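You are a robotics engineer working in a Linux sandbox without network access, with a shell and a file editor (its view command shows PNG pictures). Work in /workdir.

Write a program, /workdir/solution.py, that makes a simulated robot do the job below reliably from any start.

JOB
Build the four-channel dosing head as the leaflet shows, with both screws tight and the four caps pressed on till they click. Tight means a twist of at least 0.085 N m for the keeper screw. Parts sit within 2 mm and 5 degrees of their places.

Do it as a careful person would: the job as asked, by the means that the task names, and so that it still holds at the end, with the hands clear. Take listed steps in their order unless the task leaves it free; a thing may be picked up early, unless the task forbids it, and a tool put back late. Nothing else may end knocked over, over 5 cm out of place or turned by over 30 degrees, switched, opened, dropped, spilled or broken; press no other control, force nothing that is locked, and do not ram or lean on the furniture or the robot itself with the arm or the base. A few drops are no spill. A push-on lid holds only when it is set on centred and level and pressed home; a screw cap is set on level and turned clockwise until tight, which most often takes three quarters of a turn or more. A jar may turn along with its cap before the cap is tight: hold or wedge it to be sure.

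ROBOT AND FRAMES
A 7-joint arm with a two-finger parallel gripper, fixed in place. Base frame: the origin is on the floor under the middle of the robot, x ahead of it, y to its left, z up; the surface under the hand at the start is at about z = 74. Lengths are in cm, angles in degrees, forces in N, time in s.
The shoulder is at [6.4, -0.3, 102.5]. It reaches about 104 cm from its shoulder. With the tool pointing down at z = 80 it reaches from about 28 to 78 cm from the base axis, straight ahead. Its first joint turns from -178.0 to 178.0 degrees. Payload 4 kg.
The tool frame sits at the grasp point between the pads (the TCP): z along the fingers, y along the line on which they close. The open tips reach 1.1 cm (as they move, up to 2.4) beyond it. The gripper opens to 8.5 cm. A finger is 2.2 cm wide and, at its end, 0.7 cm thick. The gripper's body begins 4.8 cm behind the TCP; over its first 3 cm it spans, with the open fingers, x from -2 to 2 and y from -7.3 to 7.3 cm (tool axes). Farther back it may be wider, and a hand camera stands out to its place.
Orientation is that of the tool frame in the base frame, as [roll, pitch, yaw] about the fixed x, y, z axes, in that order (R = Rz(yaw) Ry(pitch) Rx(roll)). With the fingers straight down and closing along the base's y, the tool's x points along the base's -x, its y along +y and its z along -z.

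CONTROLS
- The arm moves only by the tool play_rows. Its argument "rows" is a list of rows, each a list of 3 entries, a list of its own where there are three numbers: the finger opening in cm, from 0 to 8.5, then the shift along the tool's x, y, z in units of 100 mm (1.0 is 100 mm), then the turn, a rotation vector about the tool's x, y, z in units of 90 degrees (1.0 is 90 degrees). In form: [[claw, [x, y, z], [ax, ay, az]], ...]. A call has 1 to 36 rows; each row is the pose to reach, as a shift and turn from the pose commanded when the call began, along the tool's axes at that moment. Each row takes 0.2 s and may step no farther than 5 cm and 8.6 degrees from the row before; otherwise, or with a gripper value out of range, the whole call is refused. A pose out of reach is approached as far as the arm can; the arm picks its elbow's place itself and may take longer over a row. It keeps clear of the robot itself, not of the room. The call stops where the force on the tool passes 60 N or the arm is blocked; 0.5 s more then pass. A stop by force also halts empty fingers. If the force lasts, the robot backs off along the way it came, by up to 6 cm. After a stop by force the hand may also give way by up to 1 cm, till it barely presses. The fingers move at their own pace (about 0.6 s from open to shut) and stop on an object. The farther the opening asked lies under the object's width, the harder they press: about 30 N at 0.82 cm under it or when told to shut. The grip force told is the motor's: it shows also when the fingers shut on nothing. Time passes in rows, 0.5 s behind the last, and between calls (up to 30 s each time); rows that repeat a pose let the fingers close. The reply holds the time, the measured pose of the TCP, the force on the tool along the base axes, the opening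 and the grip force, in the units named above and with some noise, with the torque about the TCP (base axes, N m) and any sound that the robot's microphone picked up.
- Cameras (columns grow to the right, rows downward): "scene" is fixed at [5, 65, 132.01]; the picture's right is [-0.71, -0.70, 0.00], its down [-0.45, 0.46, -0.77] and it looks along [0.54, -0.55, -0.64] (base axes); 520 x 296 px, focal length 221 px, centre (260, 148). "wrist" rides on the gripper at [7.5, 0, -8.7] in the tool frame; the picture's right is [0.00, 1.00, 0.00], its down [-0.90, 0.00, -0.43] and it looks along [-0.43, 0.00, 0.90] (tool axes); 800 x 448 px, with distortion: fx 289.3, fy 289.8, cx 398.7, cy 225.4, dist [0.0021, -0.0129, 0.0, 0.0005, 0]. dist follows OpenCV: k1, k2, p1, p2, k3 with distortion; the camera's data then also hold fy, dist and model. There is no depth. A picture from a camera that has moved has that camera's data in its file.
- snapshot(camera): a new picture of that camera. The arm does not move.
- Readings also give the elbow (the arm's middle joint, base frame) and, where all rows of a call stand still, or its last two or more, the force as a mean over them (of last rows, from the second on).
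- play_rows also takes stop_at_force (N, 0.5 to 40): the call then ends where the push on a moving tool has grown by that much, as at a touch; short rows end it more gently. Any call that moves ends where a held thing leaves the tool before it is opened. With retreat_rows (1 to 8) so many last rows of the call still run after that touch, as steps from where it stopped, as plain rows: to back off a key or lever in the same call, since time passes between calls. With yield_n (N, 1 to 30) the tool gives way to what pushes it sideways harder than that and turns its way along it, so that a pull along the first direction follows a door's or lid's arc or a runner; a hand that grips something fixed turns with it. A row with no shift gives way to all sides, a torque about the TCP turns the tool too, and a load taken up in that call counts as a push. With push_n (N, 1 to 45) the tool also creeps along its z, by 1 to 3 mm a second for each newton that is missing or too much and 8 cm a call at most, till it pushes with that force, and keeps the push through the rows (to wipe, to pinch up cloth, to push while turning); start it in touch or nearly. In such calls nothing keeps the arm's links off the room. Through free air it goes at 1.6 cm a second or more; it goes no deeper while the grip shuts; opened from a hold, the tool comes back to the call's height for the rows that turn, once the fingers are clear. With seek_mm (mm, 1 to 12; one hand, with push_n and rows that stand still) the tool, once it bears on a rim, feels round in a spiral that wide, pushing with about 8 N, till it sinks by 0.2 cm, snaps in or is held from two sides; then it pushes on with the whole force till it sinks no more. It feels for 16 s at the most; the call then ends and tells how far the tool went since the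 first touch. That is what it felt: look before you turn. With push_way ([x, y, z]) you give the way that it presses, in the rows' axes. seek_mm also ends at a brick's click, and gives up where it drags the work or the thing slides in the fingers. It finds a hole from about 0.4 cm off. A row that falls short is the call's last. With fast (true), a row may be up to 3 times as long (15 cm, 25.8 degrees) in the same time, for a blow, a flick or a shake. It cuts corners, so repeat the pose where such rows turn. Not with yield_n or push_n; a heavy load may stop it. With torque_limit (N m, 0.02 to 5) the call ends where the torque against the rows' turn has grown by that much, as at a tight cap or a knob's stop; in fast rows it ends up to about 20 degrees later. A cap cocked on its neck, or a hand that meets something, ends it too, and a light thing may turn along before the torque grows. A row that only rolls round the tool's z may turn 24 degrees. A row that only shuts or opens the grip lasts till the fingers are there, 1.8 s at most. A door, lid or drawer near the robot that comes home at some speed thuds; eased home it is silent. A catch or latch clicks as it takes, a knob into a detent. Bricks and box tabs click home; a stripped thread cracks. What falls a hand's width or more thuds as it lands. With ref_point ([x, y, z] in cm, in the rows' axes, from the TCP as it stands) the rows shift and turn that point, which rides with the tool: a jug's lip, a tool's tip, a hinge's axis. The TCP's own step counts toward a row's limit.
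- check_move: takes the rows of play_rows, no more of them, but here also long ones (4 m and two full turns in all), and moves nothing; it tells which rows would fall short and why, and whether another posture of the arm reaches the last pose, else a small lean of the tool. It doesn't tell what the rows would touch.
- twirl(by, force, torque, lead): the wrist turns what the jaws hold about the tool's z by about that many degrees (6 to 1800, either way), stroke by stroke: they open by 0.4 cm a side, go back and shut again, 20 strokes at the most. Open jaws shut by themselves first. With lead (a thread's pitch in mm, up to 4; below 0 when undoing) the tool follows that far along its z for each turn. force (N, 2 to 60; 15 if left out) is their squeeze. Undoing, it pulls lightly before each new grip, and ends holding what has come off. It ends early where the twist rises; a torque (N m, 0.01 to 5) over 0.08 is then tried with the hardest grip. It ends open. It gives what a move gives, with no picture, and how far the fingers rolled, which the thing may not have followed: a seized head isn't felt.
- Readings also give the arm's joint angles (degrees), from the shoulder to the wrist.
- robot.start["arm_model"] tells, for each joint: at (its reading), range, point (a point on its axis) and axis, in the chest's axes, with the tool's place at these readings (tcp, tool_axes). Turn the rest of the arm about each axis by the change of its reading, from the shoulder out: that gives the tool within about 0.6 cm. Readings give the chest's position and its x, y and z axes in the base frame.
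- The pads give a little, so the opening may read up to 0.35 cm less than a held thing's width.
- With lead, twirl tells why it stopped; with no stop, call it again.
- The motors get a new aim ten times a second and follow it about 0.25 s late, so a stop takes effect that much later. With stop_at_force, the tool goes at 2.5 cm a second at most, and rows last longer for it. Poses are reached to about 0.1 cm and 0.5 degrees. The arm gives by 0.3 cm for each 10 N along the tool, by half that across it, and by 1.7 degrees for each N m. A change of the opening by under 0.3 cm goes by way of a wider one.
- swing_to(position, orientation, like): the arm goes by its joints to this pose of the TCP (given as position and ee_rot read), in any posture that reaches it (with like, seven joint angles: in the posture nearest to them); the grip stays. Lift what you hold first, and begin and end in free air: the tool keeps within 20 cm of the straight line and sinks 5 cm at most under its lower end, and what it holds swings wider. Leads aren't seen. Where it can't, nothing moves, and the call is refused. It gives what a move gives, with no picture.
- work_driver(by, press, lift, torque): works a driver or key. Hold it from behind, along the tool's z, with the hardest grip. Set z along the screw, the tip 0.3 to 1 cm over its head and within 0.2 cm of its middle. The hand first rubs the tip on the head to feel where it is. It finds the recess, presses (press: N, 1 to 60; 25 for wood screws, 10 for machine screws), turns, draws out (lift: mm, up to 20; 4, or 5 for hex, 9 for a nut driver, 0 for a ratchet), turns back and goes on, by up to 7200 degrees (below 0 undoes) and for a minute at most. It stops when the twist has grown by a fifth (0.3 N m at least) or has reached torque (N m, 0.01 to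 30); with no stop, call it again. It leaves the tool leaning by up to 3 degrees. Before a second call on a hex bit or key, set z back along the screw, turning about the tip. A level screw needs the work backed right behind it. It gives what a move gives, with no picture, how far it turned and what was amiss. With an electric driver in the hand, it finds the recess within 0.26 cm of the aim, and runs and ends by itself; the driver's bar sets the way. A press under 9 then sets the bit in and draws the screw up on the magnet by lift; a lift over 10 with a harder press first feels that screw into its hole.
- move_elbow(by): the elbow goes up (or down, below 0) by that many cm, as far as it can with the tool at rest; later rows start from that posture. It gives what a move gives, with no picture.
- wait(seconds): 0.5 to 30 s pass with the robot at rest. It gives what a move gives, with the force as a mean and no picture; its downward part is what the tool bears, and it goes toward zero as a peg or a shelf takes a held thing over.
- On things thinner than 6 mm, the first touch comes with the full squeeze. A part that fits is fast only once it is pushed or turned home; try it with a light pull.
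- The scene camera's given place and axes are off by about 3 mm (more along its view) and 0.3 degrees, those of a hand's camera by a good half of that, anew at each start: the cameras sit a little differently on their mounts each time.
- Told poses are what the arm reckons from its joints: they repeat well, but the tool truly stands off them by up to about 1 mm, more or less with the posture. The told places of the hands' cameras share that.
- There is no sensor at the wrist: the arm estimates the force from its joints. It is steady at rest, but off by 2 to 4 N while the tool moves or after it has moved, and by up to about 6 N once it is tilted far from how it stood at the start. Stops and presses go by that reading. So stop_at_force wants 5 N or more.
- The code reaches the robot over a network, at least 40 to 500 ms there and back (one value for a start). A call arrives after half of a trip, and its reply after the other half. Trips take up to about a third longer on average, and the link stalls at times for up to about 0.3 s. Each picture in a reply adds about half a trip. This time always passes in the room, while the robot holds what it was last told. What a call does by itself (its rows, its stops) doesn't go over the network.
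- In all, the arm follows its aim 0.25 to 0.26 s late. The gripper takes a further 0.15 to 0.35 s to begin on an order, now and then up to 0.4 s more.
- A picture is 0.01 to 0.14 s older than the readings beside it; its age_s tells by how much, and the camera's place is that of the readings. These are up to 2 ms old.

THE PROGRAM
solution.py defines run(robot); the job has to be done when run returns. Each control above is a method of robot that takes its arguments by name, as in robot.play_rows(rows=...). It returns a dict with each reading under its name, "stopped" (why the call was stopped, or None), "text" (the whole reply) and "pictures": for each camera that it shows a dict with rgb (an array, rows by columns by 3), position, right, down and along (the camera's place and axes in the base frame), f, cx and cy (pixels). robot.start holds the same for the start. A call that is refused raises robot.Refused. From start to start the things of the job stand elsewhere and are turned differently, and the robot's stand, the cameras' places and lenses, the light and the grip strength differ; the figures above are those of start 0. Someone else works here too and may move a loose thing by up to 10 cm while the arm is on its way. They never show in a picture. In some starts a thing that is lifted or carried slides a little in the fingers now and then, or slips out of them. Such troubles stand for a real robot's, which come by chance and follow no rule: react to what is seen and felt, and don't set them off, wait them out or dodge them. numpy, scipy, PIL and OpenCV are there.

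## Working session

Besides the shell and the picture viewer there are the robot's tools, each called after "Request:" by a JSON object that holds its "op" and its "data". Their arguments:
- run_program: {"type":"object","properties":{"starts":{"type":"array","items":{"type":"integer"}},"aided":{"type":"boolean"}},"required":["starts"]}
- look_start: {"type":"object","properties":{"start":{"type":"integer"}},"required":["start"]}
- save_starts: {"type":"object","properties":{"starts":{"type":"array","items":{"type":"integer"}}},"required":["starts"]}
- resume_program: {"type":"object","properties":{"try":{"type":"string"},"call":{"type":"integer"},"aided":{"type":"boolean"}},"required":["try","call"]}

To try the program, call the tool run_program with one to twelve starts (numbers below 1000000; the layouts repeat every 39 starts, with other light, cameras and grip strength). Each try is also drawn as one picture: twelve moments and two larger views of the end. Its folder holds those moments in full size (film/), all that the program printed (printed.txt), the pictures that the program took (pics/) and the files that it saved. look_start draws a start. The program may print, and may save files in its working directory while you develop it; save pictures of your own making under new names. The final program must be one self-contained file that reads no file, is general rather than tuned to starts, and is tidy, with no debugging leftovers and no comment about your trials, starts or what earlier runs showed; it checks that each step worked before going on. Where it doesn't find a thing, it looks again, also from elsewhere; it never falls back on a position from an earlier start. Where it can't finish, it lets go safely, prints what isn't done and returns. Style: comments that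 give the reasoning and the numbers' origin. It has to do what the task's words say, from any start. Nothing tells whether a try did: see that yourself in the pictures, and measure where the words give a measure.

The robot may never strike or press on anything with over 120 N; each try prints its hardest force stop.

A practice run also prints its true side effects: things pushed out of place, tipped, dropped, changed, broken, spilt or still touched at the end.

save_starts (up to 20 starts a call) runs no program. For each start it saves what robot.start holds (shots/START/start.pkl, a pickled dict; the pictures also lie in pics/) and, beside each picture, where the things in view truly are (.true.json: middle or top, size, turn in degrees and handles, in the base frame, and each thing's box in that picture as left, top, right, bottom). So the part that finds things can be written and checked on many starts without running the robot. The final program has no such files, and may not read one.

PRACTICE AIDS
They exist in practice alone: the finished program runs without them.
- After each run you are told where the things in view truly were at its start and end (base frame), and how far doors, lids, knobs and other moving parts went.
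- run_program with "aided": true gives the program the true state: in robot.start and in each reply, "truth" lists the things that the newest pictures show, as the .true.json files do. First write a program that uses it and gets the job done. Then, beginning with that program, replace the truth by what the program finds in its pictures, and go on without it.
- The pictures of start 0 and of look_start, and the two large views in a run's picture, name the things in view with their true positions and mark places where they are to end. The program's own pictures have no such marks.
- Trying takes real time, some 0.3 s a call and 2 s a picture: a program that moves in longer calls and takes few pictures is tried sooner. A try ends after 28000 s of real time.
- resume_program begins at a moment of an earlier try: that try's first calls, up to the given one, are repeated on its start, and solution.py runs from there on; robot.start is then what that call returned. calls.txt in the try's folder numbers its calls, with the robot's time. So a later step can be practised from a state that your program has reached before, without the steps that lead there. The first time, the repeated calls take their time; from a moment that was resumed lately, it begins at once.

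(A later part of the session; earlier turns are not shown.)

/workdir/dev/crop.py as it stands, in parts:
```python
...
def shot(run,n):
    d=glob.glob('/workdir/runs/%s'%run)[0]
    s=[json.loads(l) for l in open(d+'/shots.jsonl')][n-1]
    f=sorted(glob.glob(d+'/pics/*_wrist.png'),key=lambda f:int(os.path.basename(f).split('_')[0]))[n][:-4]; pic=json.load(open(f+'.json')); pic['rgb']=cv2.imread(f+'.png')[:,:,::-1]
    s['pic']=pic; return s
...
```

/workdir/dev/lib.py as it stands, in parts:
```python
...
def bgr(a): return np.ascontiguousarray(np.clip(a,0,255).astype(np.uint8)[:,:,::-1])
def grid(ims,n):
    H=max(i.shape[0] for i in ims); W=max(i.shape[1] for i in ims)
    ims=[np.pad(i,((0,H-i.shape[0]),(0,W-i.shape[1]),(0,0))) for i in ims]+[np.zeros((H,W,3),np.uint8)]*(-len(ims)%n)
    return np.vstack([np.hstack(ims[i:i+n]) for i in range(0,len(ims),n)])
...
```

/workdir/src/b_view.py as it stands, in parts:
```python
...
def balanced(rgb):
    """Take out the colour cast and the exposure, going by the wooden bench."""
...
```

```bash
cd /workdir; cat src/h_job.py
```

```text
# ---------------------------------------------------------------- finding the way about the bench
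TRAVEL = 17.5   # over the bench: 2 cm above the stand's rods, the highest thing but the leaflet
GOOD_FIT = 0.6


class Cell:
    """The arm at its bench: where the stand and the parts are, and how to get about between them."""

    def __init__(self, robot):
        self.hand = Hand(robot)
        self.stand = self.chart = None
        self.mounted = []          # (kind, x) of what is on the stand
        self.kind = self.held = None   # what is in the fingers, and its frame in the tool's
        self.visited = []          # places on the chart that have been emptied or found empty

    @property
    def bench(self):
        return self.stand.shifted(-UP * BEAM_HEIGHT)

    def on_stand(self, x, z):
        return Frame(self.stand.world([x, 0, z]), self.stand.R)

    def load_points(self):
        """The lowest parts of the fingers and of what they hold, in the tool frame."""
        points = list(hand_solids(self.hand.gap)[:2])
        if self.kind:
            points += [self.held.world(np.concatenate(self.kind.solids)[::7]), self.held.world([[0, 0, -self.kind.length]])]
        return np.concatenate(points)

    def travel(self, goal):
        """Up, across and down to a pose."""
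        hand, load = self.hand, self.load_points()

        def above(pose, height):
            z = self.bench.p[2] + height - (load @ pose.R.T)[:, 2].min()
            return hand.within_reach(Frame(at_height(pose.p, max(z, pose.p[2])), pose.R))

        probes = np.concatenate([load, hand_points(hand.gap)[1]])
        for height in TRAVEL + np.arange(0, 13, 3):
            start, end = above(hand.pose, height), above(goal, height)
            across = hand.arc(start, end)
            if self.chart is None or min(self.chart.clearance(q.world(probes)).min() for q in across) > 1.0:
                break
        hand.follow(straight(hand.pose, start, 3.0) + across + straight(end, goal, 3.0) + [goal])

    def find_stand(self):
        """Sweep the bench from well above till the stand shows."""
        hand = self.hand
        hand.line(Frame(at_height(hand.pose.p, max(hand.pose.p[2], 108)), hand.pose.R))
        for k, (radius, bearing) in enumerate([(58, 30), (58, -10), (58, 70), (58, -50), (46, 10), (46, 50), (46, -30)]):
            pose = camera_at(at_height(hand.shoulder + radius * flat(bearing), 117), bearing, 5)
            if k == 0:
                hand.straighten(pose)
            else:
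                hand.follow(hand.arc(hand.pose, pose) + [pose])
            view = hand.look()
            found = spot_stand(view)
            if found:
                stand, agree = fit([view], found[1], bare_stand_shape, (0.5, 0.5, 0, 0, 0, 2))
                if agree > GOOD_FIT:
                    away = stand.R[:, 1] @ (stand.p - hand.shoulder) > 0
                    self.stand = stand if away else Frame(stand.p, stand.R @ spin(180))
                    return view
        raise Trouble("the stand is nowhere to be seen")

    def calibrate(self, far_view):
        """Touch the beam for its height, and learn from pictures all round it how the camera sits on its mount."""
        hand, views = self.hand, [far_view]
        for yaw in (55, 235):
            self.travel(Frame(self.stand.p + UP * 11, tool_down(self.stand.yaw + yaw)))
            views.append(hand.look())
        self.stand = fit(views, self.stand, bare_stand_shape, (0.5, 0.5, 0.3, 0, 0, 2))[0]
        hand.grip(0)
        heights = []
        for yaw in (180, 0):
            # The camera lies along the beam, as it does for most parts; it clears the rods by 2 cm.
            self.travel(Frame(self.stand.p + UP * (tip_reach(0) + 1.0), tool_down(self.stand.yaw + yaw)))
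            views.append(hand.look())
            if not hand.feel(-UP * 1.8, 0.06, 5):
                raise Trouble("the beam is not where it seemed to be")
            heights.append(hand.pose.world([0, 0, tip_reach(0)])[2])
            dbg("touch", heights, hand.reply["ft_force"], self.stand.p)  #dbg
        self.stand = Frame(at_height(self.stand.p, np.mean(heights)), self.stand.R)
        self.stand, agree = fit(views, self.stand, bare_stand_shape, (1, 1, 0, 0, 0, 2), (0.45, 0.2, 0.12), (0.2,) * 6)
        if agree < GOOD_FIT:
            raise Trouble("the pictures of the stand do not agree")
        hand.fix = views[0].told.inverse() @ views[0].cam
        dbg("cal", agree, self.stand.p, self.stand.yaw, hand.fix.p, rotvec(hand.fix.R))  #dbg

    def survey(self, shift=0.0):
        """Chart the bench from two rows of viewpoints, 41 cm over it."""
        hand, views = self.hand, []
        hand.opening = WIDE_OPEN
        for x, y in ((-4, 13), (-26, 13), (-28, -9), (-10, -9), (12, -9), (34, -9), (36, 13), (18, 13)):
            eye = self.bench.world([x + shift, y + shift / 2, 41])
            poses = [camera_at(eye, hand.bearing(eye), pitch) for pitch in range(12, 60, 4)]
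            self.travel(next((q for q in poses if hand.reaches(q)), poses[-1]))
            views.append(hand.look())
        self.chart, self.visited = Chart(views, self.bench), []

    def stand_shape(self, view, frame):
        if not self.mounted:
            return bare_stand_shape(view, frame)
        return [(rectangle(20, 3.6), bright)]

    def check_stand(self, view):
        """Measure the stand anew from where the arm now is; that also takes out the arm's own error here."""
        for kind, x in self.mounted:
            view.hide([self.on_stand(x, kind.seat).world(solid) for solid in kind.solids])
        if self.kind:
            view.hide([(self.hand.pose @ self.held).world(solid) for solid in self.kind.solids + self.kind.hiding])
        stand, agree = fit([view], self.stand, self.stand_shape, (0.2, 0.2, 0, 0, 0, 0.5), (0.3, 0.15, 0.1))
        dbg("stand", round(agree, 2), self.stand.local(stand.p), round(stand.yaw - self.stand.yaw, 2))  #dbg
        return stand if agree > GOOD_FIT else self.stand

    # ------------------------------------------------------------ picking up
    def grasp_pose(self, kind, part, yaw, pitch, offset):
        """The tool's pose for a grip given in the part's frame; a leaning fingertip dips with one corner."""
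        R = part.R @ tool_down(yaw, pitch)
        depth = min(kind.depth, kind.floor - 1.1 * abs(np.sin(np.radians(pitch))))
        return Frame(part.world([offset, 0, -depth]) - R[:, 2] * tip_reach(kind.width), R)

    def lift_for(self, kind):
        """How far a part must rise straight up to be clear of its holder and its neighbours."""
        return kind.length + 1.0

    def choose_grip(self, kind, part):
        """The grip that the arm reaches, with the most room round the hand and the least lean."""
        fingers, body = hand_points(kind.width + 1.4)
        in_holder = kind.length > 5   # there the fingers pass between the neighbours whichever way they close
        costs = {}
        for grip in itertools.product(range(0, 360, 10 if kind.round else 180), kind.pitches, kind.offsets):
            pose = self.grasp_pose(kind, part, *grip)
            if self.hand.reaches(pose) and self.hand.reaches(pose.shifted(UP * max(self.lift_for(kind), 4))):
                crowding = np.maximum(1.5 - self.chart.clearance(pose.world(body)), 0).max() ** 2 * 10
                if not in_holder:
                    crowding += (np.maximum(1.0 - self.chart.clearance(pose.world(fingers)), 0) ** 2).mean() * 20
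                twist = wrap(yaw_and_lean(pose.R)[0] - self.hand.bearing(part.p))
                costs[grip] = crowding + (grip[1] / 12) ** 2 + abs(grip[2]) / 2 + (twist / 150) ** 2
        if not costs:
            return None
        grip = min(costs, key=costs.get)
        dbg("grip", grip, round(costs[grip], 2))  #dbg
        return grip

    def overlook(self, part, grasp):
        """A pose near the grasp from which the camera looks straight down on the part."""
        probes = np.concatenate(hand_points(self.hand.opening))
        aside = at_height(part.p - grasp.world(CAMERA), 0)
        for height in range(6, 24, 2):
            pose = self.hand.within_reach(grasp.shifted(aside + UP * height))
            way = straight(pose, grasp.shifted(UP * height), 2.0) + [pose]
            if min(self.chart.clearance(q.world(probes)).min() for q in way) > 1.5:
                break
        return pose

    def try_pick(self, kind, part):
        """Measure a sighted part from close by and take it. Returns False if it is not there."""
        hand = self.hand
        grip = self.choose_grip(kind, part)
        if grip is None:
            return False
        hand.opening = kind.width + 1.4
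        self.travel(self.overlook(part, self.grasp_pose(kind, part, *grip)))
        above = hand.look()
        part, agree = fit([above], part, kind.shape, kind.slack, (0.6, 0.3, 0.15))
        dbg("above", round(agree, 2), part.p, rotvec(part.R).round(1))  #dbg
        if agree < GOOD_FIT:
            return False
        grasp = self.grasp_pose(kind, part, *grip)
        hover = grasp.shifted(UP * (3.0 + isinstance(kind, Plunger)))
        over = hand.within_reach(Frame(at_height(hover.p, hand.pose.p[2]), hover.R))
        hand.follow(straight(hand.pose, over, 2.5) + straight(over, hover, 2.5) + [hover])
        near = hand.look()
        if fit([near], part, kind.shape, kind.slack, (0.2, 0.12))[1] < GOOD_FIT:
            return False
        part, agree = fit([above, near], part, kind.shape, kind.slack, (0.2, 0.12))
        dbg("both", round(agree, 2), part.p, rotvec(part.R).round(1))  #dbg
        if kind.round:
            part = Frame(at_height(part.p, self.bench.p[2] + kind.rest), part.R)
        truth(kind.name, part)  #dbg
        grasp = self.grasp_pose(kind, part, *grip)
        hand.land(grasp.shifted(UP * (kind.depth + 0.3)), vec(0, 0, 2), 0.09)
        if hand.feel(-UP * (hand.pose.p[2] - grasp.p[2]), 0.2, 8) and hand.pose.p[2] - grasp.p[2] > kind.depth / 2:
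            hand.rise(3)
            return False
        held = hand.pose.inverse() @ part
        hand.grip(0)
        dbg("gripped", hand.gap, held.p, hand.reply["ft_force"])  #dbg
        if not -0.4 < hand.gap - kind.width < 0.2:
            hand.grip(kind.width + 1.4)
            hand.rise(4)
            return False
        held.p[1] = 0   # the fingers centre it
        self.kind, self.held, self.source = kind, held, part
        truth(kind.name, hand.pose @ held, look=True)  #dbg
        hand.rise(self.lift_for(kind), 1.0)
        truth(kind.name, hand.pose @ held, look=True)  #dbg
        return True

    def pick(self, kind):
        for attempt in range(3):
            if attempt:
                self.survey(shift=(attempt - 1) * 5)
            for part in kind.sightings(self.chart)[:4]:
                if all(norm((part.p - p)[:2]) > 1.0 for p in self.visited):
                    self.visited.append(part.p)
                    if self.try_pick(kind, part):
                        return
                    break
        raise Trouble("no %s could be found and picked up" % kind.name)

    def inspect(self, R, near):
        """Hold the part over bare wood, turned as it will go in, and measure how it sits in the fingers."""
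        hand, kind = self.hand, self.kind
        z = self.bench.p[2] + TRAVEL - (self.load_points() @ R.T)[:, 2].min()
        probes = self.held.world([[x, y, z] for x in ((0,) if kind.round else (-4, 0, 4, 8))
                                  for y in (-1.2, 0, 1.2) for z in (1, 0, -kind.length / 2, -kind.length - 1)]) @ R.T
        eye = R @ CAMERA
        rays = (probes - eye) / (eye[2] - probes[:, 2:])
        behind = np.concatenate([eye + rays * (z + eye[2] - self.bench.p[2] - h) for h in (0.3, 3, 6, 9, 12)])

        def clutter(p):
            near_things = np.maximum(2.5 - self.chart.clearance(p + behind), 0).mean()
            return 10 * near_things + 10 * (1 - self.chart.bare[self.chart.cell(p + behind[:len(rays)])].mean()) + norm(p - near) / 20

        spots = [at_height(self.stand.world([x, y, 0]), z) for x in range(-18, 19, 2) for y in range(-14, 13, 2)]
        self.travel(Frame(min((p for p in spots if hand.reaches(Frame(p, R))), key=clutter), R))
        view = hand.look()
        slack = (0.3, 0.1, 0, 0, 0, 0)
        part, agree = fit([view], hand.pose @ self.held, kind.held_shape, slack, (0.4, 0.2, 0.1))
        was, now = self.held, hand.pose.inverse() @ part
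        dbg("held", round(agree, 2), was.local(now.p), rotvec(was.R.T @ now.R).round(1), "gap", hand.gap)  #dbg
        truth(kind.name, hand.pose @ self.held)  #dbg

    def release(self):
        width, self.kind = self.kind.width, None
        self.hand.grip(width + 0.9)
```

```bash
cd /workdir; cat src/i_build.py dev/spy.py dev/mk.py dev/crop.py dev/lib.py
```

```text
# ---------------------------------------------------------------- the build
class Build(Cell):
    def seating_pose(self, x, z, stand):
        """The tool's pose that puts the held part upright over x, z above the beam, the fingers across the beam.

        A leaning hand leans toward the stand's middle, away from the nearer rod; an upright one has its camera there."""
        leaning = self.held.R[2, 2] > -np.cos(np.radians(5))
        camera_side = 0 if (x > 0) == leaning else 180
        axis = self.held.R[:, 2]
        R = tool_down(stand.yaw + camera_side, np.degrees(np.arctan2(axis[0], -axis[2])))
        R = shortest_turn(R @ axis, UP) @ R
        if not self.kind.round:
            R = spin(wrap(2 * (stand.yaw - heading(R @ self.held.R[:, 0]))) / 2) @ R
        return Frame(stand.world([x, 0, z]) - R @ self.held.p, R)

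    def height_of_held(self):
        return self.hand.pose.world(self.held.p)[2] - self.stand.p[2]

    def insert(self, x):
        """Lower the held part into its place. Returns whether it went home."""
        hand, kind = self.hand, self.kind
        start = kind.entry + kind.length + 0.35
        pose = self.seating_pose(x, start + 1.2, self.stand)
        self.inspect(pose.R, pose.p)
        self.travel(self.seating_pose(x, start + 1.2, self.stand))
        stand = self.check_stand(hand.look())
        hand.land(self.seating_pose(x, start, stand), self.held.world([0, 0, -kind.length]))
        truth(kind.name, hand.pose @ self.held, look=True)  #dbg
        way = self.height_of_held() - kind.seat + 0.3
        if not hand.feel(-UP * min(way, 1.6), 0.08, 6) and way > 1.6:
            hand.feel(-UP * (way - 1.6), 0.18, 6)
        short = self.height_of_held() - kind.seat
        dbg("down", round(short, 2), bool(hand.reply["stopped"]))  #dbg
        if short > 0.55:
            hand.play([hand.pose] * 3, push_n=8, seek_mm=3)
            dbg("seek", round(self.height_of_held() - kind.seat, 2))  #dbg
            hand.feel(-UP * max(self.height_of_held() - kind.seat + 0.3, 0.1), 0.18, 8)
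            short = self.height_of_held() - kind.seat
            dbg("down", round(short, 2), bool(hand.reply["stopped"]))  #dbg
        return short <= 0.55

    def seated(self, kind, x):
        """How far above its seat a part shows, or None if it does not show there."""
        view = self.hand.look()
        part, agree = fit([view], self.on_stand(x, kind.seat), kind.seated_shape, (0.03, 0.05, 0.3, 0, 0, 0), (0.3, 0.15, 0.1))
        dbg("seated", round(agree, 2), self.on_stand(x, kind.seat).local(part.p))  #dbg
        truth(kind.name, part)  #dbg
        return self.stand.local(part.p)[2] - kind.seat if agree > 0.5 else None

    def mount(self, kind, x):
        dbg("== mount", kind.name, x)  #dbg
        for _ in range(5):
            try:
                if not self.kind:
                    self.pick(kind)
                if self.insert(x):
                    self.release()
                    self.hand.rise(3.5)
                    self.seated(kind, x)
                    self.mounted.append((kind, x))
                    return
                self.hand.rise(kind.entry + kind.length + 1.5 - self.height_of_held(), 0.5)
            except Slipped:
                dbg("SLIPPED", self.hand.reply["text"])  #dbg
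                self.kind = None
                self.survey()
                alltruth(kind.name)  #dbg
        raise Trouble("the %s would not go in" % kind.name)

    def press_cap(self, x):
        """Press a cap on with the shut fingertips till it clicks."""
        hand = self.hand
        hand.grip(0)
        R = self.hand.pose.R
        R = tool_down(yaw_and_lean(R)[0])
        hand.line(Frame(self.stand.world([x, 0, CAP.seat + 1.0 + tip_reach(0)]), R))
        hand.feel(-UP * 1.6, 0.06, 12)
        dbg("pressed", round(self.stand.local(hand.pose.world([0, 0, tip_reach(0)]))[2] - CAP.seat, 2), hand.reply["ft_force"], "snap" in hand.reply["text"])  #dbg
        hand.rise(3)

    def driver_tip(self):
        """Measure the held driver's tip against the white top of its holder."""
        hand = self.hand
        shaft = lambda view, frame: [(silhouette(view, frame, [drum(0.23, 0, 6)], [block(6, 1.8, 8.55, 10.78)], 1.0), dull)]
        tip = hand.pose @ self.held @ Frame([0, 0, -DRIVER.length])
        view = hand.look()
        tip, agree = fit([view], tip, shaft, (0.3, 0.3, 0, 0, 0, 0), (0.3, 0.15, 0.1))
        dbg("tip", round(agree, 2), hand.pose.local(tip.p))  #dbg
        return hand.pose.local(tip.p)

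    def drive(self, x, tip, degrees):
        """Turn one screw in by so many degrees, or till it is tight. Returns whether it is tight."""
        hand = self.hand
        R = tool_down(self.stand.yaw + 90)
        top = SCREW.seat - self.turned[x] / 3600
        self.travel(Frame(self.stand.world([x, 0, top + 2.0]) - R @ tip, R))
        stand = self.check_stand(hand.look())
        hand.land(Frame(stand.world([x, 0, top + 0.55]) - R @ tip, R), tip)
        for _ in range(6):
            stopped = hand.call("work_driver", by=max(degrees - self.turned[x], 120), press=10, lift=5, torque=0.15)
            self.turned[x] += hand.reply["turned"]
            dbg("drive", x, stopped, self.turned[x], self.stand.local(hand.pose.world(tip)), hand.reply["joint angles"])  #dbg
            if stopped or self.turned[x] > degrees - 60:
                break
        hand.rise(2.0, 0.5)
        truth("screw", None, look=True)  #dbg
        return stopped

    def tighten(self):
        hand = self.hand
        dbg("== driver")  #dbg
        self.pick(DRIVER)
        home = hand.pose
        hand.line(home.shifted(-home.R[:, 0] * 1.2), 1.0)
        tip = self.driver_tip()
        self.turned = dict.fromkeys(SCREW_HOLES, 0.0)
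        first, second = SCREW_HOLES
        self.drive(first, tip, 1500)
        self.drive(second, tip, 7200)
        self.drive(first, tip, 7200)
        self.travel(home.shifted(-home.R[:, 0] * 1.2))
        tip2 = self.driver_tip()
        hand.land(home.shifted(home.R @ (tip - tip2) * [1, 1, 0] - UP * 0.6), tip)
        hand.feel(-UP * 4.0, 0.12, 6)
        dbg("driver down", hand.pose.world(self.held.p) - self.source.p)  #dbg
        self.release()
        hand.rise(4)
        truth("driver", None, look=True)  #dbg

    def lift_for(self, kind):
        return 4.6 if kind is DRIVER else kind.length + 1.0

    def everything(self):
        self.calibrate(self.find_stand())
        self.survey()
        for x, colour in zip(CHANNELS, COLOURS):
            self.mount(BARRELS[colour], x)
        self.mount(PLATE, 0)
        for x in SCREW_HOLES:
            self.mount(SCREW, x)
        if not SKIP_DRIVER:  #dbg
          self.tighten()
        for x, colour in zip(CHANNELS, COLOURS):
            self.mount(PLUNGERS[colour], x)
        self.mount(BAR, 0)
        for x in CHANNELS:
            self.mount(CAP, x)
            self.press_cap(x)
        self.hand.rise(10)


def run(robot):
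    robot = Spy(robot)  #dbg
    build = Build(robot)
    try:
        build.everything()
    except Trouble as trouble:
        print("Not finished:", trouble)
        dbg("GAVE UP", trouble)  #dbg
import json, pickle
np.set_printoptions(precision=2,suppress=True,linewidth=200)
SKIP_DRIVER=False
SPY=None
class Spy:
    def __init__(s,robot):
        global SPY; SPY=s
        s.r=robot; s.start=robot.start; s.Refused=robot.Refused; s.last=robot.start; s.T=[]; s.hist=[]; s.n=0; s.calls=0
        s.f=open('log.txt','w'); s.j=open('shots.jsonl','w')
    def __getattr__(s,n):
        def f(**kw):
            r=getattr(s.r,n)(**kw); s.calls+=1
            if n=='snapshot':
                s.T=r.get('truth',[]); s.n+=1; s.hist.append(s.T)
                s.j.write(json.dumps(dict(n=s.n,call=s.calls,truth=s.T,hand={k:s.last[k] for k in ('time','position','ee_rot','finger_gap')}),default=lambda a:np.asarray(a).tolist())+'\n'); s.j.flush()
            else:
                s.last=r
                x=[l for l in r['text'].split('\n') if not l.startswith(('time','position','ee_rot','ft_force','torque:','finger_gap','grip_force','joint','elbow','chest','truth','mean force','turned')) and 'as much as was asked' not in l]
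                if x: dbg('   >',n,' / '.join(x)[:300])
            return r
        return f
def dbg(*a):
    print('%4d c%-3d p%-3d'%(SPY.last['time'],SPY.calls,SPY.n),*a,file=SPY.f,flush=True)
NAMES={'blue':'wide','yellow':'narrow'}
def truth(name,frame,look=False):
    if look and 'truth' in SPY.start: SPY.snapshot(camera='wrist')
    w=[NAMES.get(x,x) for x in name.split()]
    ts=[t for t in SPY.T if all(x in t['name'] for x in w) and 'holder' not in t['name']]
    if not ts: return
    if frame is None: return dbg('     TRUE',[(t['name'],t['centre'],t['foot_top_z'],t['yaw'],t['tilt']) for t in ts])
    mid={'barrel':-3.85,'plunger':-2.2,'screw':-1.05,'cap':-.75,'plate':-.3,'bar':-.5,'driver':-5.39}[w[-1]]
    c=frame.world([0,0,mid]); t=min(ts,key=lambda t:norm(t['centre']-c))
    R=Rotation.from_euler('xyz',SPY.last['ee_rot'],degrees=True).as_matrix(); e=spin(-heading(R[:,0]))@(np.array(t['centre'])-c)
    dbg('     TRUE-est',e,'top',t['foot_top_z'][1],'tilt',t['tilt'],'vs %.1f'%np.degrees(np.arccos(min(1,frame.R[2,2]))),'BIG'*int(norm(e)>.3))
def alltruth(name):
    w=[NAMES.get(x,x) for x in name.split()]
    dbg('     ALL',{(tuple(t['centre']),tuple(t['foot_top_z']),t['yaw'],t['tilt']) for T in SPY.hist[-8:] for t in T if all(x in t['name'] for x in w) and 'holder' not in t['name']})
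import glob,sys,re
src=''.join(open(f).read() for f in sorted(glob.glob('/workdir/src/*.py')))
if 'final' in sys.argv:
    src=''.join(l for l in src.splitlines(True) if not l.rstrip().endswith('#dbg'))
else:
    src+='\n'+open('/workdir/dev/spy.py').read()+'\n'+'\n'.join(a for a in sys.argv[1:] if '=' in a)+'\n'
compile(src,'s','exec'); open('/workdir/solution.py','w').write(src); print(len(src.splitlines()),'lines')
from lib import *
def shot(run,n):
    d=glob.glob('/workdir/runs/%s'%run)[0]
    s=[json.loads(l) for l in open(d+'/shots.jsonl')][n-1]
    f=sorted(glob.glob(d+'/pics/*_wrist.png'),key=lambda f:int(os.path.basename(f).split('_')[0]))[n][:-4]; pic=json.load(open(f+'.json')); pic['rgb']=cv2.imread(f+'.png')[:,:,::-1]
    s['pic']=pic; return s
if __name__=='__main__':
    ims=[]; full='full' in sys.argv
    for a in sys.argv[1:]:
        if ':' not in a: continue
        run,ns=a.split(':')
        for n in ns.split(','):
            im=bgr(balanced(shot(run,int(n))['pic']['rgb'].astype(np.float32)))
            ims.append(im if full else cv2.resize(im[150:330,340:460],None,fx=2.5,fy=2.5,interpolation=cv2.INTER_CUBIC))
    cv2.imwrite('/workdir/v/a.png',grid(ims,2 if full else 5))
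import sys,pickle,json,glob,time,os
for f in sorted(glob.glob('/workdir/src/*.py')): exec(compile(open(f).read(),f,'exec'))
np.set_printoptions(precision=2,suppress=True,linewidth=200)
def hpose(h): return Frame(h['position'],Rotation.from_euler('xyz',h['ee_rot'],degrees=True).as_matrix())
def mkview(s,fix=None):
    v=View(s['pic'],fix); v.hand=hpose(s['hand']); v.gap=s['hand']['finger_gap']
    v.hide([v.hand.world(c) for c in hand_solids(v.gap)]); return v
def load(d,fix=None):
    D=pickle.load(open(d+'/data.pkl','rb')); return [mkview(s,fix) for s in D['shots']],D['truth']
def bgr(a): return np.ascontiguousarray(np.clip(a,0,255).astype(np.uint8)[:,:,::-1])
def grid(ims,n):
    H=max(i.shape[0] for i in ims); W=max(i.shape[1] for i in ims)
    ims=[np.pad(i,((0,H-i.shape[0]),(0,W-i.shape[1]),(0,0))) for i in ims]+[np.zeros((H,W,3),np.uint8)]*(-len(ims)%n)
    return np.vstack([np.hstack(ims[i:i+n]) for i in range(0,len(ims),n)])
def T(truth,name): return [t for t in truth if name in t['name']]
DIRS=sorted(glob.glob('/workdir/runs/017_*'),key=lambda d:int(d.split('start')[1]))
```

```bash
cd /workdir; grep -v "stops so far" runs/019_start5/log.txt | cut -c1-220 | head -230
```

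```text
  29 c11  p4   touch [np.float64(83.22170298334385)] [0.9, 0.7, 2.0] [45.21 37.99 82.95]
  41 c14  p5   touch [np.float64(83.22170298334385), np.float64(83.2116705188693)] [1.4, 0.5, 0.5] [45.21 37.99 82.95]
  41 c14  p5   cal 0.8851412944393802 [44.99 37.89 83.22] -44.959200732768316 [-0.04  0.42 -0.27] [0.11 0.13 0.05]
  68 c30  p13  == mount blue barrel -4.5
  68 c30  p13  grip (60, 0, 0.0) 0.0
  76 c32  p14  above 0.98 [36.17 57.99 82.16] [0. 0. 0.]
  79 c34  p15  both 0.99 [36.17 57.99 82.21] [0. 0. 0.]
  79 c34  p15       TRUE-est [-0.11  0.02 -0.07] top 82.1 tilt 0 vs 0.0 
  81 c35  p15  land [[0.02, -0.0, 0.02]] [ 0.  -0.1  0.1]
  85 c37  p15  gripped 1.48 [ 0.05 -0.05  1.16] [0.3, 0.0, 1.9]
  85 c38  p16       TRUE-est [-0.15 -0.04 -0.03] top 82.1 tilt 0 vs 0.1 
  88 c40  p17       TRUE-est [-0.2  -0.02  0.  ] top 90.8 tilt 0 vs 0.0 
  93 c42  p18  held 0.93 [-0.14 -0.11  0.  ] [ 0.  0. -0.] gap 1.48
  93 c42  p18       TRUE-est [-0.09  0.04 -0.07] top 99.2 tilt 1 vs 0.2 
  97 c44  p19  stand 0.87 [ 0.03 -0.    0.  ] -0.04
 101 c46  p19  land [[-0.01, -0.08, -0.01], [-0.01, 0.04, -0.04]] [ 0.1 -0.1  0.2]
 101 c47  p20       TRUE-est [-0.09  0.03 -0.06] top 91.3 tilt 0 vs 0.1 
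 113 c49  p20  down 0.05 True
 116 c52  p21  seated 1.0 [0.   0.05 0.14]
 116 c52  p21       TRUE-est [-0.09 -0.1  -0.21] top 84.9 tilt 0 vs 0.0 
 116 c52  p21  == mount yellow barrel -1.5
 116 c52  p21  grip (70, 14, 0.0) 1.36
 121 c54  p22  above 1.0 [32.16 68.63 82.14] [0. 0. 0.]
 123 c56  p23  both 1.0 [32.17 68.62 82.2 ] [0. 0. 0.]
 123 c56  p23       TRUE-est [-0.04  0.06 -0.07] top 82.1 tilt 0 vs 0.0 
 126 c57  p23  land [[-0.03, 0.01, -0.08]] [ 0.2 -0.2 -0. ]
 130 c59  p23  gripped 1.43 [ 0.26 -0.05  1.26] [-0.1, 0.7, 0.1]
 130 c60  p24       TRUE-est [-0.02  0.01  0.05] top 82.1 tilt 1 vs 0.4 
 133 c62  p25       TRUE-est [-0.02 -0.03 -0.05] top 90.9 tilt 1 vs 0.4 
 137 c64  p26  held 0.94 [ 0.03 -0.14  0.  ] [ 0. -0. -0.] gap 1.43
 137 c64  p26       TRUE-est [0.01 0.09 0.02] top 99.3 tilt 2 vs 0.4 
 140 c66  p27  stand 0.93 [ 0.02 -0.01  0.  ] -0.02
 143 c67  p27  land [[-0.02, -0.03, -0.04]] [-0.1 -0.2 -0. ]
 143 c68  p28       TRUE-est [-0.06  0.16  0.04] top 91.3 tilt 1 vs 0.2 
 154 c70  p28  down -0.02 True
 157 c73  p29  seated 1.0 [0.01 0.02 0.3 ]
 157 c73  p29       TRUE-est [-0.01  0.07 -0.36] top 84.9 tilt 0 vs 0.0 BIG
 157 c73  p29  == mount yellow barrel 1.5
 157 c73  p29  grip (70, 7, 0.0) 0.34
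 161 c75  p30  above 1.0 [33.52 65.07 82.14] [0. 0. 0.]
 163 c77  p31  both 1.0 [33.51 65.06 82.22] [0. 0. 0.]
 163 c77  p31       TRUE-est [-0.06 -0.01 -0.07] top 82.1 tilt 0 vs 0.0 
 166 c78  p31  land [[0.04, -0.02, -0.02]] [ 0.2 -0.2 -0.4]
 170 c80  p31  gripped 1.43 [0.15 0.03 1.18] [-1.2, 0.4, 0.3]
 170 c81  p32       TRUE-est [-0.06 -0.04  0.02] top 82.1 tilt 0 vs 0.0 
 173 c83  p33       TRUE-est [-0.06  0.03 -0.08] top 90.8 tilt 0 vs 0.0 
 179 c85  p34  held 0.87 [-0.1  -0.03  0.  ] [0. 0. 0.] gap 1.43
 179 c85  p34       TRUE-est [ 0.02 -0.03  0.  ] top 99.2 tilt 1 vs 0.4 
 182 c87  p35  stand 0.9 [-0.05  0.02  0.  ] -0.15
 184 c88  p35  land [[-0.04, -0.01, -0.01]] [ 0.   0.1 -0.1]
 184 c89  p36       TRUE-est [ 0.02  0.04 -0.03] top 91.2 tilt 1 vs 0.1 
 196 c91  p36  down 0.03 True
 199 c94  p37  seated 1.0 [0.   0.04 0.09]
 199 c94  p37       TRUE-est [-0.02 -0.09 -0.15] top 84.9 tilt 0 vs 0.0 
 199 c94  p37  == mount blue barrel 4.5
 199 c94  p37  grip (60, 0, 0.0) 0.0
 204 c96  p38  above 0.96 [34.86 61.54 82.15] [0. 0. 0.]
 207 c98  p39  both 0.98 [34.86 61.54 82.23] [0. 0. 0.]
 207 c98  p39       TRUE-est [-0.06  0.03 -0.07] top 82.1 tilt 0 vs 0.0 
 209 c99  p39  land [[0.08, 0.0, 0.06]] [ 0.1 -0.  -0.3]
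 213 c101 p39  gripped 1.48 [0.07 0.07 1.19] [-0.4, 0.1, 2.7]
 213 c102 p40       TRUE-est [-0.08 -0.05 -0.12] top 82.1 tilt 0 vs 0.0 
 216 c104 p41       TRUE-est [-0.11 -0.02 -0.07] top 90.8 tilt 0 vs 0.0 
 221 c106 p42  held 1.0 [-0.05 -0.22 -0.  ] [-0. -0.  0.] gap 1.48
 221 c106 p42       TRUE-est [-0.1  -0.02 -0.03] top 99.1 tilt 0 vs 0.1 
 224 c108 p43  stand 0.98 [-0.   -0.01  0.  ] -0.04
 226 c109 p43  land [[0.02, -0.01, -0.03]] [ 0.4 -0.1  0.2]
 226 c110 p44       TRUE-est [-0.13  0.06 -0.05] top 91.2 tilt 0 vs 0.4 
 233 c112 p44  down 4.44 True
 244 c113 p44     > play_rows the tool went since the first touch: [-0.1, -0.11, 0.01] / stopped in row 3: it sank and bears again, or is held from two sides; the commanded pose is now the measured one
 244 c113 p44  seek 0.07
 245 c114 p44  down 0.07 False
 249 c117 p45  seated 0.98 [-0.   -0.07  0.13]
 249 c117 p45       TRUE-est [-0.03  0.06 -0.2 ] top 84.9 tilt 0 vs 0.0 
 249 c117 p45  == mount keeper plate 0
 249 c117 p45  grip (0, 0, 0.0) 0.12
 256 c119 p46  above 0.94 [27.28 43.74 75.57] [ 2.4 -6.  46.4]
 258 c121 p47  both 0.89 [27.28 43.73 75.55] [ 2.1 -6.1 46.4]
 258 c121 p47       TRUE-est [-0.04 -0.03 -0.25] top 76.1 tilt 5 vs 6.3 
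 261 c122 p47  land [[0.0, -0.01, -0.08]] [-0.2 -0.  -0.1]
 264 c124 p47  gripped 3.0 [-0.04  0.04  1.77] [0.0, -0.9, 2.5]
 264 c125 p48       TRUE-est [-0.02 -0.07 -0.23] top 76.1 tilt 5 vs 6.3 
 266 c127 p49       TRUE-est [-0.03 -0.04 -0.19] top 77.7 tilt 5 vs 6.3 
 271 c129 p50  held 0.85 [-0.01  0.09 -0.  ] [ 0. -0. -0.] gap 3.0
 271 c129 p50       TRUE-est [-0.04 -0.02 -0.16] top 92.0 tilt 1 vs 0.3 
 274 c131 p51  stand 0.76 [-0.02 -0.    0.  ] -0.12
 277 c132 p51  land [[-0.01, -0.05, -0.05]] [ 0.2 -0.  -0.3]
 277 c133 p52       TRUE-est [ 0.05 -0.02 -0.22] top 85.8 tilt 1 vs 0.2 
 279 c134 p52  down 1.55 True
 285 c135 p52     > play_rows the tool went since the first touch: [-0.09, -0.24, -1.4] / stopped in row 3: it sank and bears again, or is held from two sides; the commanded pose is now the measured one
 285 c135 p52  seek 0.16
 286 c136 p52  down 0.16 False
 289 c139 p53  seated 0.97 [ 0.05 -0.06  0.05]
 289 c139 p53       TRUE-est [ 0.02 -0.13 -0.06] top 84.1 tilt 0 vs 0.0 
 289 c139 p53  == mount screw -6.9
 289 c139 p53  grip (10, 0, 0.0) 0.01
 294 c141 p54  above 0.97 [66.77 17.6  76.12] [0. 0. 0.]
 296 c143 p55  both 0.97 [66.77 17.6  76.18] [0. 0. 0.]
 296 c143 p55       TRUE-est [-0.08 -0.08 -0.07] top 76.1 tilt 0 vs 0.0 
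 299 c144 p55  land [[-0.08, 0.01, -0.04]] [-0.3 -0.1  0.2]
 302 c146 p55  gripped 0.95 [-0.04  0.01  1.63] [-0.4, 0.5, 1.6]
 302 c147 p56       TRUE-est [-0.09 -0.1   0.  ] top 76.1 tilt 0 vs 0.0 
 304 c149 p57       TRUE-est [-0.16 -0.04 -0.09] top 79.2 tilt 0 vs 0.1 
 310 c151 p58  held 0.94 [-0.06  0.05  0.  ] [-0.  0.  0.] gap 0.95
 310 c151 p58       TRUE-est [-0.13 -0.01 -0.07] top 93.6 tilt 0 vs 0.1 
 313 c153 p59  stand 0.94 [-0. -0.  0.] 0.06
 315 c154 p59  land [[-0.01, -0.01, 0.03]] [ 0. -0.  0.]
 315 c155 p60       TRUE-est [-0.1  -0.06 -0.09] top 86.5 tilt 0 vs 0.0 
 320 c156 p60  down 0.05 True
 323 c159 p61  seated 0.84 [0.   0.01 0.08]
 323 c159 p61       TRUE-est [-0.03 -0.13 -0.04] top 85.2 tilt 0 vs 0.0 
 323 c159 p61  == mount screw 6.9
 323 c159 p61  grip (10, 26, 0.0) 4.71
 328 c161 p62  above 1.0 [82.81 30.34 76.11] [0. 0. 0.]
 330 c163 p63  both 0.92 [82.81 30.34 76.11] [0. 0. 0.]
 330 c163 p63       TRUE-est [-0.02 -0.04 -0.07] top 76.1 tilt 0 vs 0.0 
 333 c164 p63  land [[0.01, 0.01, -0.05]] [-0.2 -0.1  0.2]
 336 c166 p63  gripped 0.95 [0.28 0.01 1.93] [-1.4, 2.1, -0.2]
 336 c167 p64       TRUE-est [-0.03 -0.05 -0.01] top 76.1 tilt 0 vs 0.0 
 338 c169 p65       TRUE-est [-0.06 -0.12 -0.03] top 79.2 tilt 0 vs 0.0 
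 343 c171 p66  held 0.47 [-0.06  0.04  0.  ] [ 0. -0. -0.] gap 0.92
 343 c171 p66       TRUE-est [-0.   -0.01 -0.05] top 93.6 tilt 0 vs 0.3 
 345 c173 p67  stand 1.0 [-0.11  0.04  0.  ] -0.17
 348 c174 p67  land [[0.03, -0.02, 0.02]] [-0.  -0.1  0.2]
 348 c175 p68       TRUE-est [ 0.03 -0.01  0.01] top 86.5 tilt 1 vs 0.1 
 352 c176 p68  down 0.08 True
 355 c179 p69  seated 0.94 [-0.05  0.07  0.43]
 355 c179 p69       TRUE-est [ 0.01 -0.14 -0.4 ] top 85.2 tilt 0 vs 0.0 BIG
 355 c179 p69  == mount blue plunger -4.5
 355 c179 p69  grip (50, 7, 0.0) 1.42
 360 c181 p70  above 1.0 [70.8  29.76 80.81] [0. 0. 0.]
 363 c183 p71  both 0.72 [70.79 29.75 80.91] [0. 0. 0.]
 363 c183 p71       TRUE-est [-0.1   0.04 -0.02] top 82.8 tilt 0 vs 0.0 
 365 c184 p71  land [[0.03, -0.0, 0.03]] [ 0.  -0.3  0.3]
 369 c186 p71  gripped 1.48 [0.13 0.01 1.37] [-0.3, 0.2, 0.6]
 369 c187 p72       TRUE-est [-0.08  0.03 -0.01] top 82.8 tilt 0 vs 0.0 
 372 c189 p73       TRUE-est [-0.05 -0.01 -0.01] top 90.3 tilt 0 vs 0.0 
 377 c191 p74  held 0.62 [-0.12 -0.17  0.  ] [-0. -0. -0.] gap 1.48
 377 c191 p74       TRUE-est [-0.06  0.04  0.04] top 99.9 tilt 0 vs 0.1 
 380 c193 p75  stand 0.88 [0.   0.03 0.  ] 0.1
 384 c195 p75  land [[-0.08, 0.05, -0.04], [-0.01, -0.02, 0.03]] [-0.  -0.   0.1]
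 384 c196 p76       TRUE-est [-0.12  0.02 -0.04] top 93.6 tilt 0 vs 0.0 
 395 c198 p76  down -0.09 False
 398 c201 p77  seated 0.66 [0.01 0.05 0.28]
 398 c201 p77       TRUE-est [-0.04  0.1  -0.39] top 88.0 tilt 0 vs 0.0 BIG
 398 c201 p77  == mount yellow plunger -1.5
 398 c201 p77  grip (350, 7, 0.0) 0.41
 405 c203 p78  above 1.0 [65.39 35.11 80.81] [0. 0. 0.]
 407 c205 p79  both 0.88 [65.38 35.1  80.88] [0. 0. 0.]
 407 c205 p79       TRUE-est [-0.06 -0.11 -0.02] top 82.8 tilt 0 vs 0.0 
 409 c206 p79  land [[-0.02, 0.01, 0.08]] [-0.3  0.2  0.1]
 413 c208 p79  gripped 1.48 [0.08 0.04 1.44] [0.2, 1.0, 2.5]
 413 c209 p80       TRUE-est [-0.04 -0.03  0.06] top 82.8 tilt 1 vs 0.0 
 416 c211 p81       TRUE-est [-0.01 -0.03  0.02] top 90.2 tilt 1 vs 0.0 
 423 c213 p82  held 0.77 [-0.25 -0.01  0.  ] [-0.  0. -0.] gap 1.48
 423 c213 p82       TRUE-est [-0.1   0.02  0.05] top 100.0 tilt 0 vs 0.3 
 426 c215 p83  stand 0.85 [0.01 0.05 0.  ] 0.09
 432 c218 p83  land [[0.06, -0.05, 0.02], [0.07, 0.05, -0.01], [-0.05, 0.05, -0.02]] [ 0.4 -0.1 -0. ]
 432 c219 p84       TRUE-est [-0.02  0.04  0.01] top 93.7 tilt 0 vs 0.4 
 443 c221 p84  down -0.16 False
 446 c224 p85  seated 0.31 [0.   0.03 0.08]
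 446 c224 p85       TRUE-est [-0.09  0.02 -0.2 ] top 88.0 tilt 1 vs 0.0 
 446 c224 p85  == mount yellow plunger 1.5
 446 c224 p85  grip (40, 20, 0.0) 4.3
 451 c226 p86  above 1.0 [68.04 32.4  80.8 ] [0. 0. 0.]
 453 c228 p87  both 0.85 [68.04 32.38 80.85] [0. 0. 0.]
 453 c228 p87       TRUE-est [-0.01  0.04 -0.02] top 82.8 tilt 0 vs 0.0 
 455 c229 p87  land [[-0.02, -0.05, -0.05]] [0.  0.  0.3]
 459 c231 p87  gripped 1.48 [0.24 0.02 1.56] [-0.5, 0.5, 0.6]
 459 c232 p88       TRUE-est [-0.09 -0.04 -0.01] top 82.8 tilt 0 vs 0.1 
 462 c234 p89       TRUE-est [-0.05 -0.02 -0.03] top 90.3 tilt 1 vs 0.0 
 467 c236 p90  held 1.0 [-0.13  0.04 -0.  ] [-0.  0.  0.] gap 1.48
 467 c236 p90       TRUE-est [ 0.11 -0.   -0.05] top 100.0 tilt 1 vs 0.2 
 470 c238 p91  stand 0.74 [-0.04  0.08  0.  ] -0.24
 473 c239 p91  land [[-0.02, 0.0, 0.02]] [ 0.3 -0.1 -0. ]
 473 c240 p92       TRUE-est [ 0.01 -0.02  0.05] top 93.7 tilt 0 vs 0.3 
 476 c241 p92  down 5.16 True
 479 c242 p92     > play_rows the tool went since the first touch: [0.38, -0.45, -1.89] / stopped in row 3: it sank and bears again, or is held from two sides; the commanded pose is now the measured one
 479 c242 p92  seek 3.16
 481 c243 p92  down 3.05 True
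 486 c246 p93  held 0.5 [-0.09 -0.01  0.  ] [ 0. -0. -0.] gap 1.48
 486 c246 p93       TRUE-est [-0.06 -0.03  0.03] top 99.9 tilt 5 vs 0.1 
 489 c248 p94  stand 0.88 [-0.03 -0.01  0.  ] 0.16
 494 c250 p94  land [[-0.06, -0.04, -0.05], [0.03, -0.02, -0.03]] [-0.2 -0.1 -0. ]
 494 c251 p95       TRUE-est [-0.11 -0.04  0.01] top 93.8 tilt 6 vs 0.2 
 497 c252 p95  down 5.17 True
 511 c253 p95     > play_rows the tool went since the first touch: [0.46, -0.24, -2.46] / stopped in row 3: it sank and bears again, or is held from two sides; the commanded pose is now the measured one
 511 c253 p95  seek 2.68
 513 c254 p95  down 2.1 True
 518 c257 p96  held 0.48 [-0.17 -0.02  0.  ] [0. 0. 0.] gap 1.48
 518 c257 p96       TRUE-est [-0.06 -0.07  0.25] top 100.1 tilt 3 vs 0.1 
 521 c259 p97  stand 0.63 [-0.06  0.02  0.  ] 0.11
 526 c261 p97  land [[0.0, -0.06, 0.01], [-0.02, 0.04, -0.04]] [0.3 0.  0.1]
 526 c262 p98       TRUE-est [-0.06 -0.01  0.19] top 93.9 tilt 3 vs 0.3 
 529 c263 p98  down 4.99 True
 539 c264 p98     > play_rows the tool went since the first touch: [0.22, -0.68, -1.87] / stopped in row 3: it sank and bears again, or is held from two sides; the commanded pose is now the measured one
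 539 c264 p98  seek 3.09
 540 c265 p98  down 2.98 True
 546 c268 p99  held 0.42 [-0.14 -0.02 -0.  ] [-0. -0. -0.] gap 1.48
 546 c268 p99       TRUE-est [-0.11 -0.02  0.26] top 100.3 tilt 5 vs 0.0 
 549 c270 p100 stand 0.85 [-0.05  0.06  0.  ] -0.17
 551 c271 p100 land [[0.02, 0.01, -0.02]] [-0.   0.   0.1]
 551 c272 p101      TRUE-est [-0.17 -0.02  0.31] top 94.0 tilt 5 vs 0.0 BIG
 555 c273 p101 down 4.91 True
 572 c274 p101    > play_rows the tool went since the first touch: [0.15, -0.02, -0.17]
 572 c274 p101 seek 4.75
 574 c275 p101 down 4.76 True
 578 c278 p102 held 0.47 [-0.14 -0.03  0.  ] [ 0. -0.  0.] gap 1.48
 578 c278 p102      TRUE-est [-0.11 -0.09  0.39] top 100.4 tilt 7 vs 0.2 BIG
 581 c280 p103 stand 0.73 [-0.05  0.05  0.  ] -0.07
 583 c281 p103 land [[0.01, 0.01, -0.03]] [-0.1 -0.2  0.4]
 583 c282 p104      TRUE-est [-0.04 -0.02  0.41] top 94.2 tilt 7 vs 0.2 BIG
 587 c283 p104 down 4.73 True
 605 c284 p104    > play_rows the tool went since the first touch: [0.14, 0.15, -0.16]
 605 c284 p104 seek 4.58
 606 c285 p104 down 4.54 True
 608 c286 p104 GAVE UP the yellow plunger would not go in
```

View /workdir/start0/pics/000_scene.png

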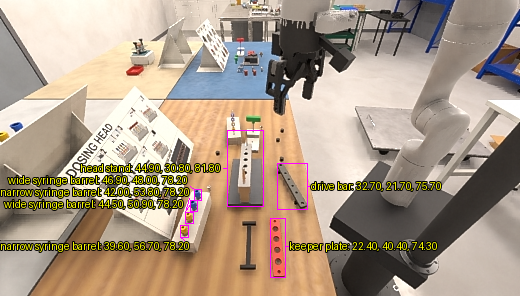

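```bash
cd /workdir/dev; python - <<'E'
from crop import *
ims=[]
for n in (82,84,90,91,92,93):
    s=shot('019_start5',n)
    im=bgr(balanced(s['pic']['rgb'].astype(np.float32)))
    ims.append(cv2.resize(im[130:330,310:490],None,fx=2.6,fy=2.6,interpolation=cv2.INTER_CUBIC))
    print(n,[(t['name'],t['centre'],t['tilt']) for t in s['truth'] if 'narrow' in t['name'] or 'stand' in t['name']])
cv2.imwrite('/workdir/v/a.png',grid(ims,3))
E
```

```text
82 [('narrow syringe barrel', [43.9, 38.9, 81.0], 0), ('narrow plunger', [53.3, 29.5, 95.8], 0), ('narrow syringe barrel', [46.0, 36.8, 81.0], 0), ('narrow plunger', [68.0, 32.4, 78.6], 0), ('head stand', [44.9, 37.8, 81.8], 0)]
84 [('narrow syringe barrel', [43.9, 38.9, 81.0], 0), ('narrow plunger', [44.0, 38.9, 89.5], 0), ('narrow syringe barrel', [46.0, 36.8, 81.0], 0), ('head stand', [44.9, 37.8, 81.8], 0)]
90 [('narrow syringe barrel', [43.9, 38.9, 81.0], 0), ('narrow plunger', [44.0, 38.9, 83.8], 1), ('narrow syringe barrel', [46.0, 36.8, 81.0], 0), ('narrow plunger', [58.3, 41.5, 95.7], 1), ('head stand', [44.9, 37.8, 81.8], 0)]
91 [('narrow syringe barrel', [43.9, 38.9, 81.0], 0), ('narrow plunger', [44.0, 38.9, 83.8], 1), ('narrow syringe barrel', [46.0, 36.8, 81.0], 0), ('narrow plunger', [46.0, 36.9, 90.7], 1), ('head stand', [44.9, 37.8, 81.8], 0)]
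92 [('narrow syringe barrel', [43.9, 38.9, 81.0], 0), ('narrow plunger', [44.0, 38.9, 83.8], 1), ('narrow syringe barrel', [46.0, 36.8, 81.0], 0), ('narrow plunger', [46.1, 36.9, 89.5], 0), ('head stand', [44.9, 37.8, 81.8], 0)]
93 [('narrow syringe barrel', [43.9, 38.9, 81.0], 0), ('narrow plunger', [43.9, 38.9, 83.8], 0), ('narrow syringe barrel', [46.0, 36.8, 81.0], 0), ('narrow plunger', [58.2, 41.6, 95.7], 5), ('head stand', [44.9, 37.8, 81.8], 0)]
```

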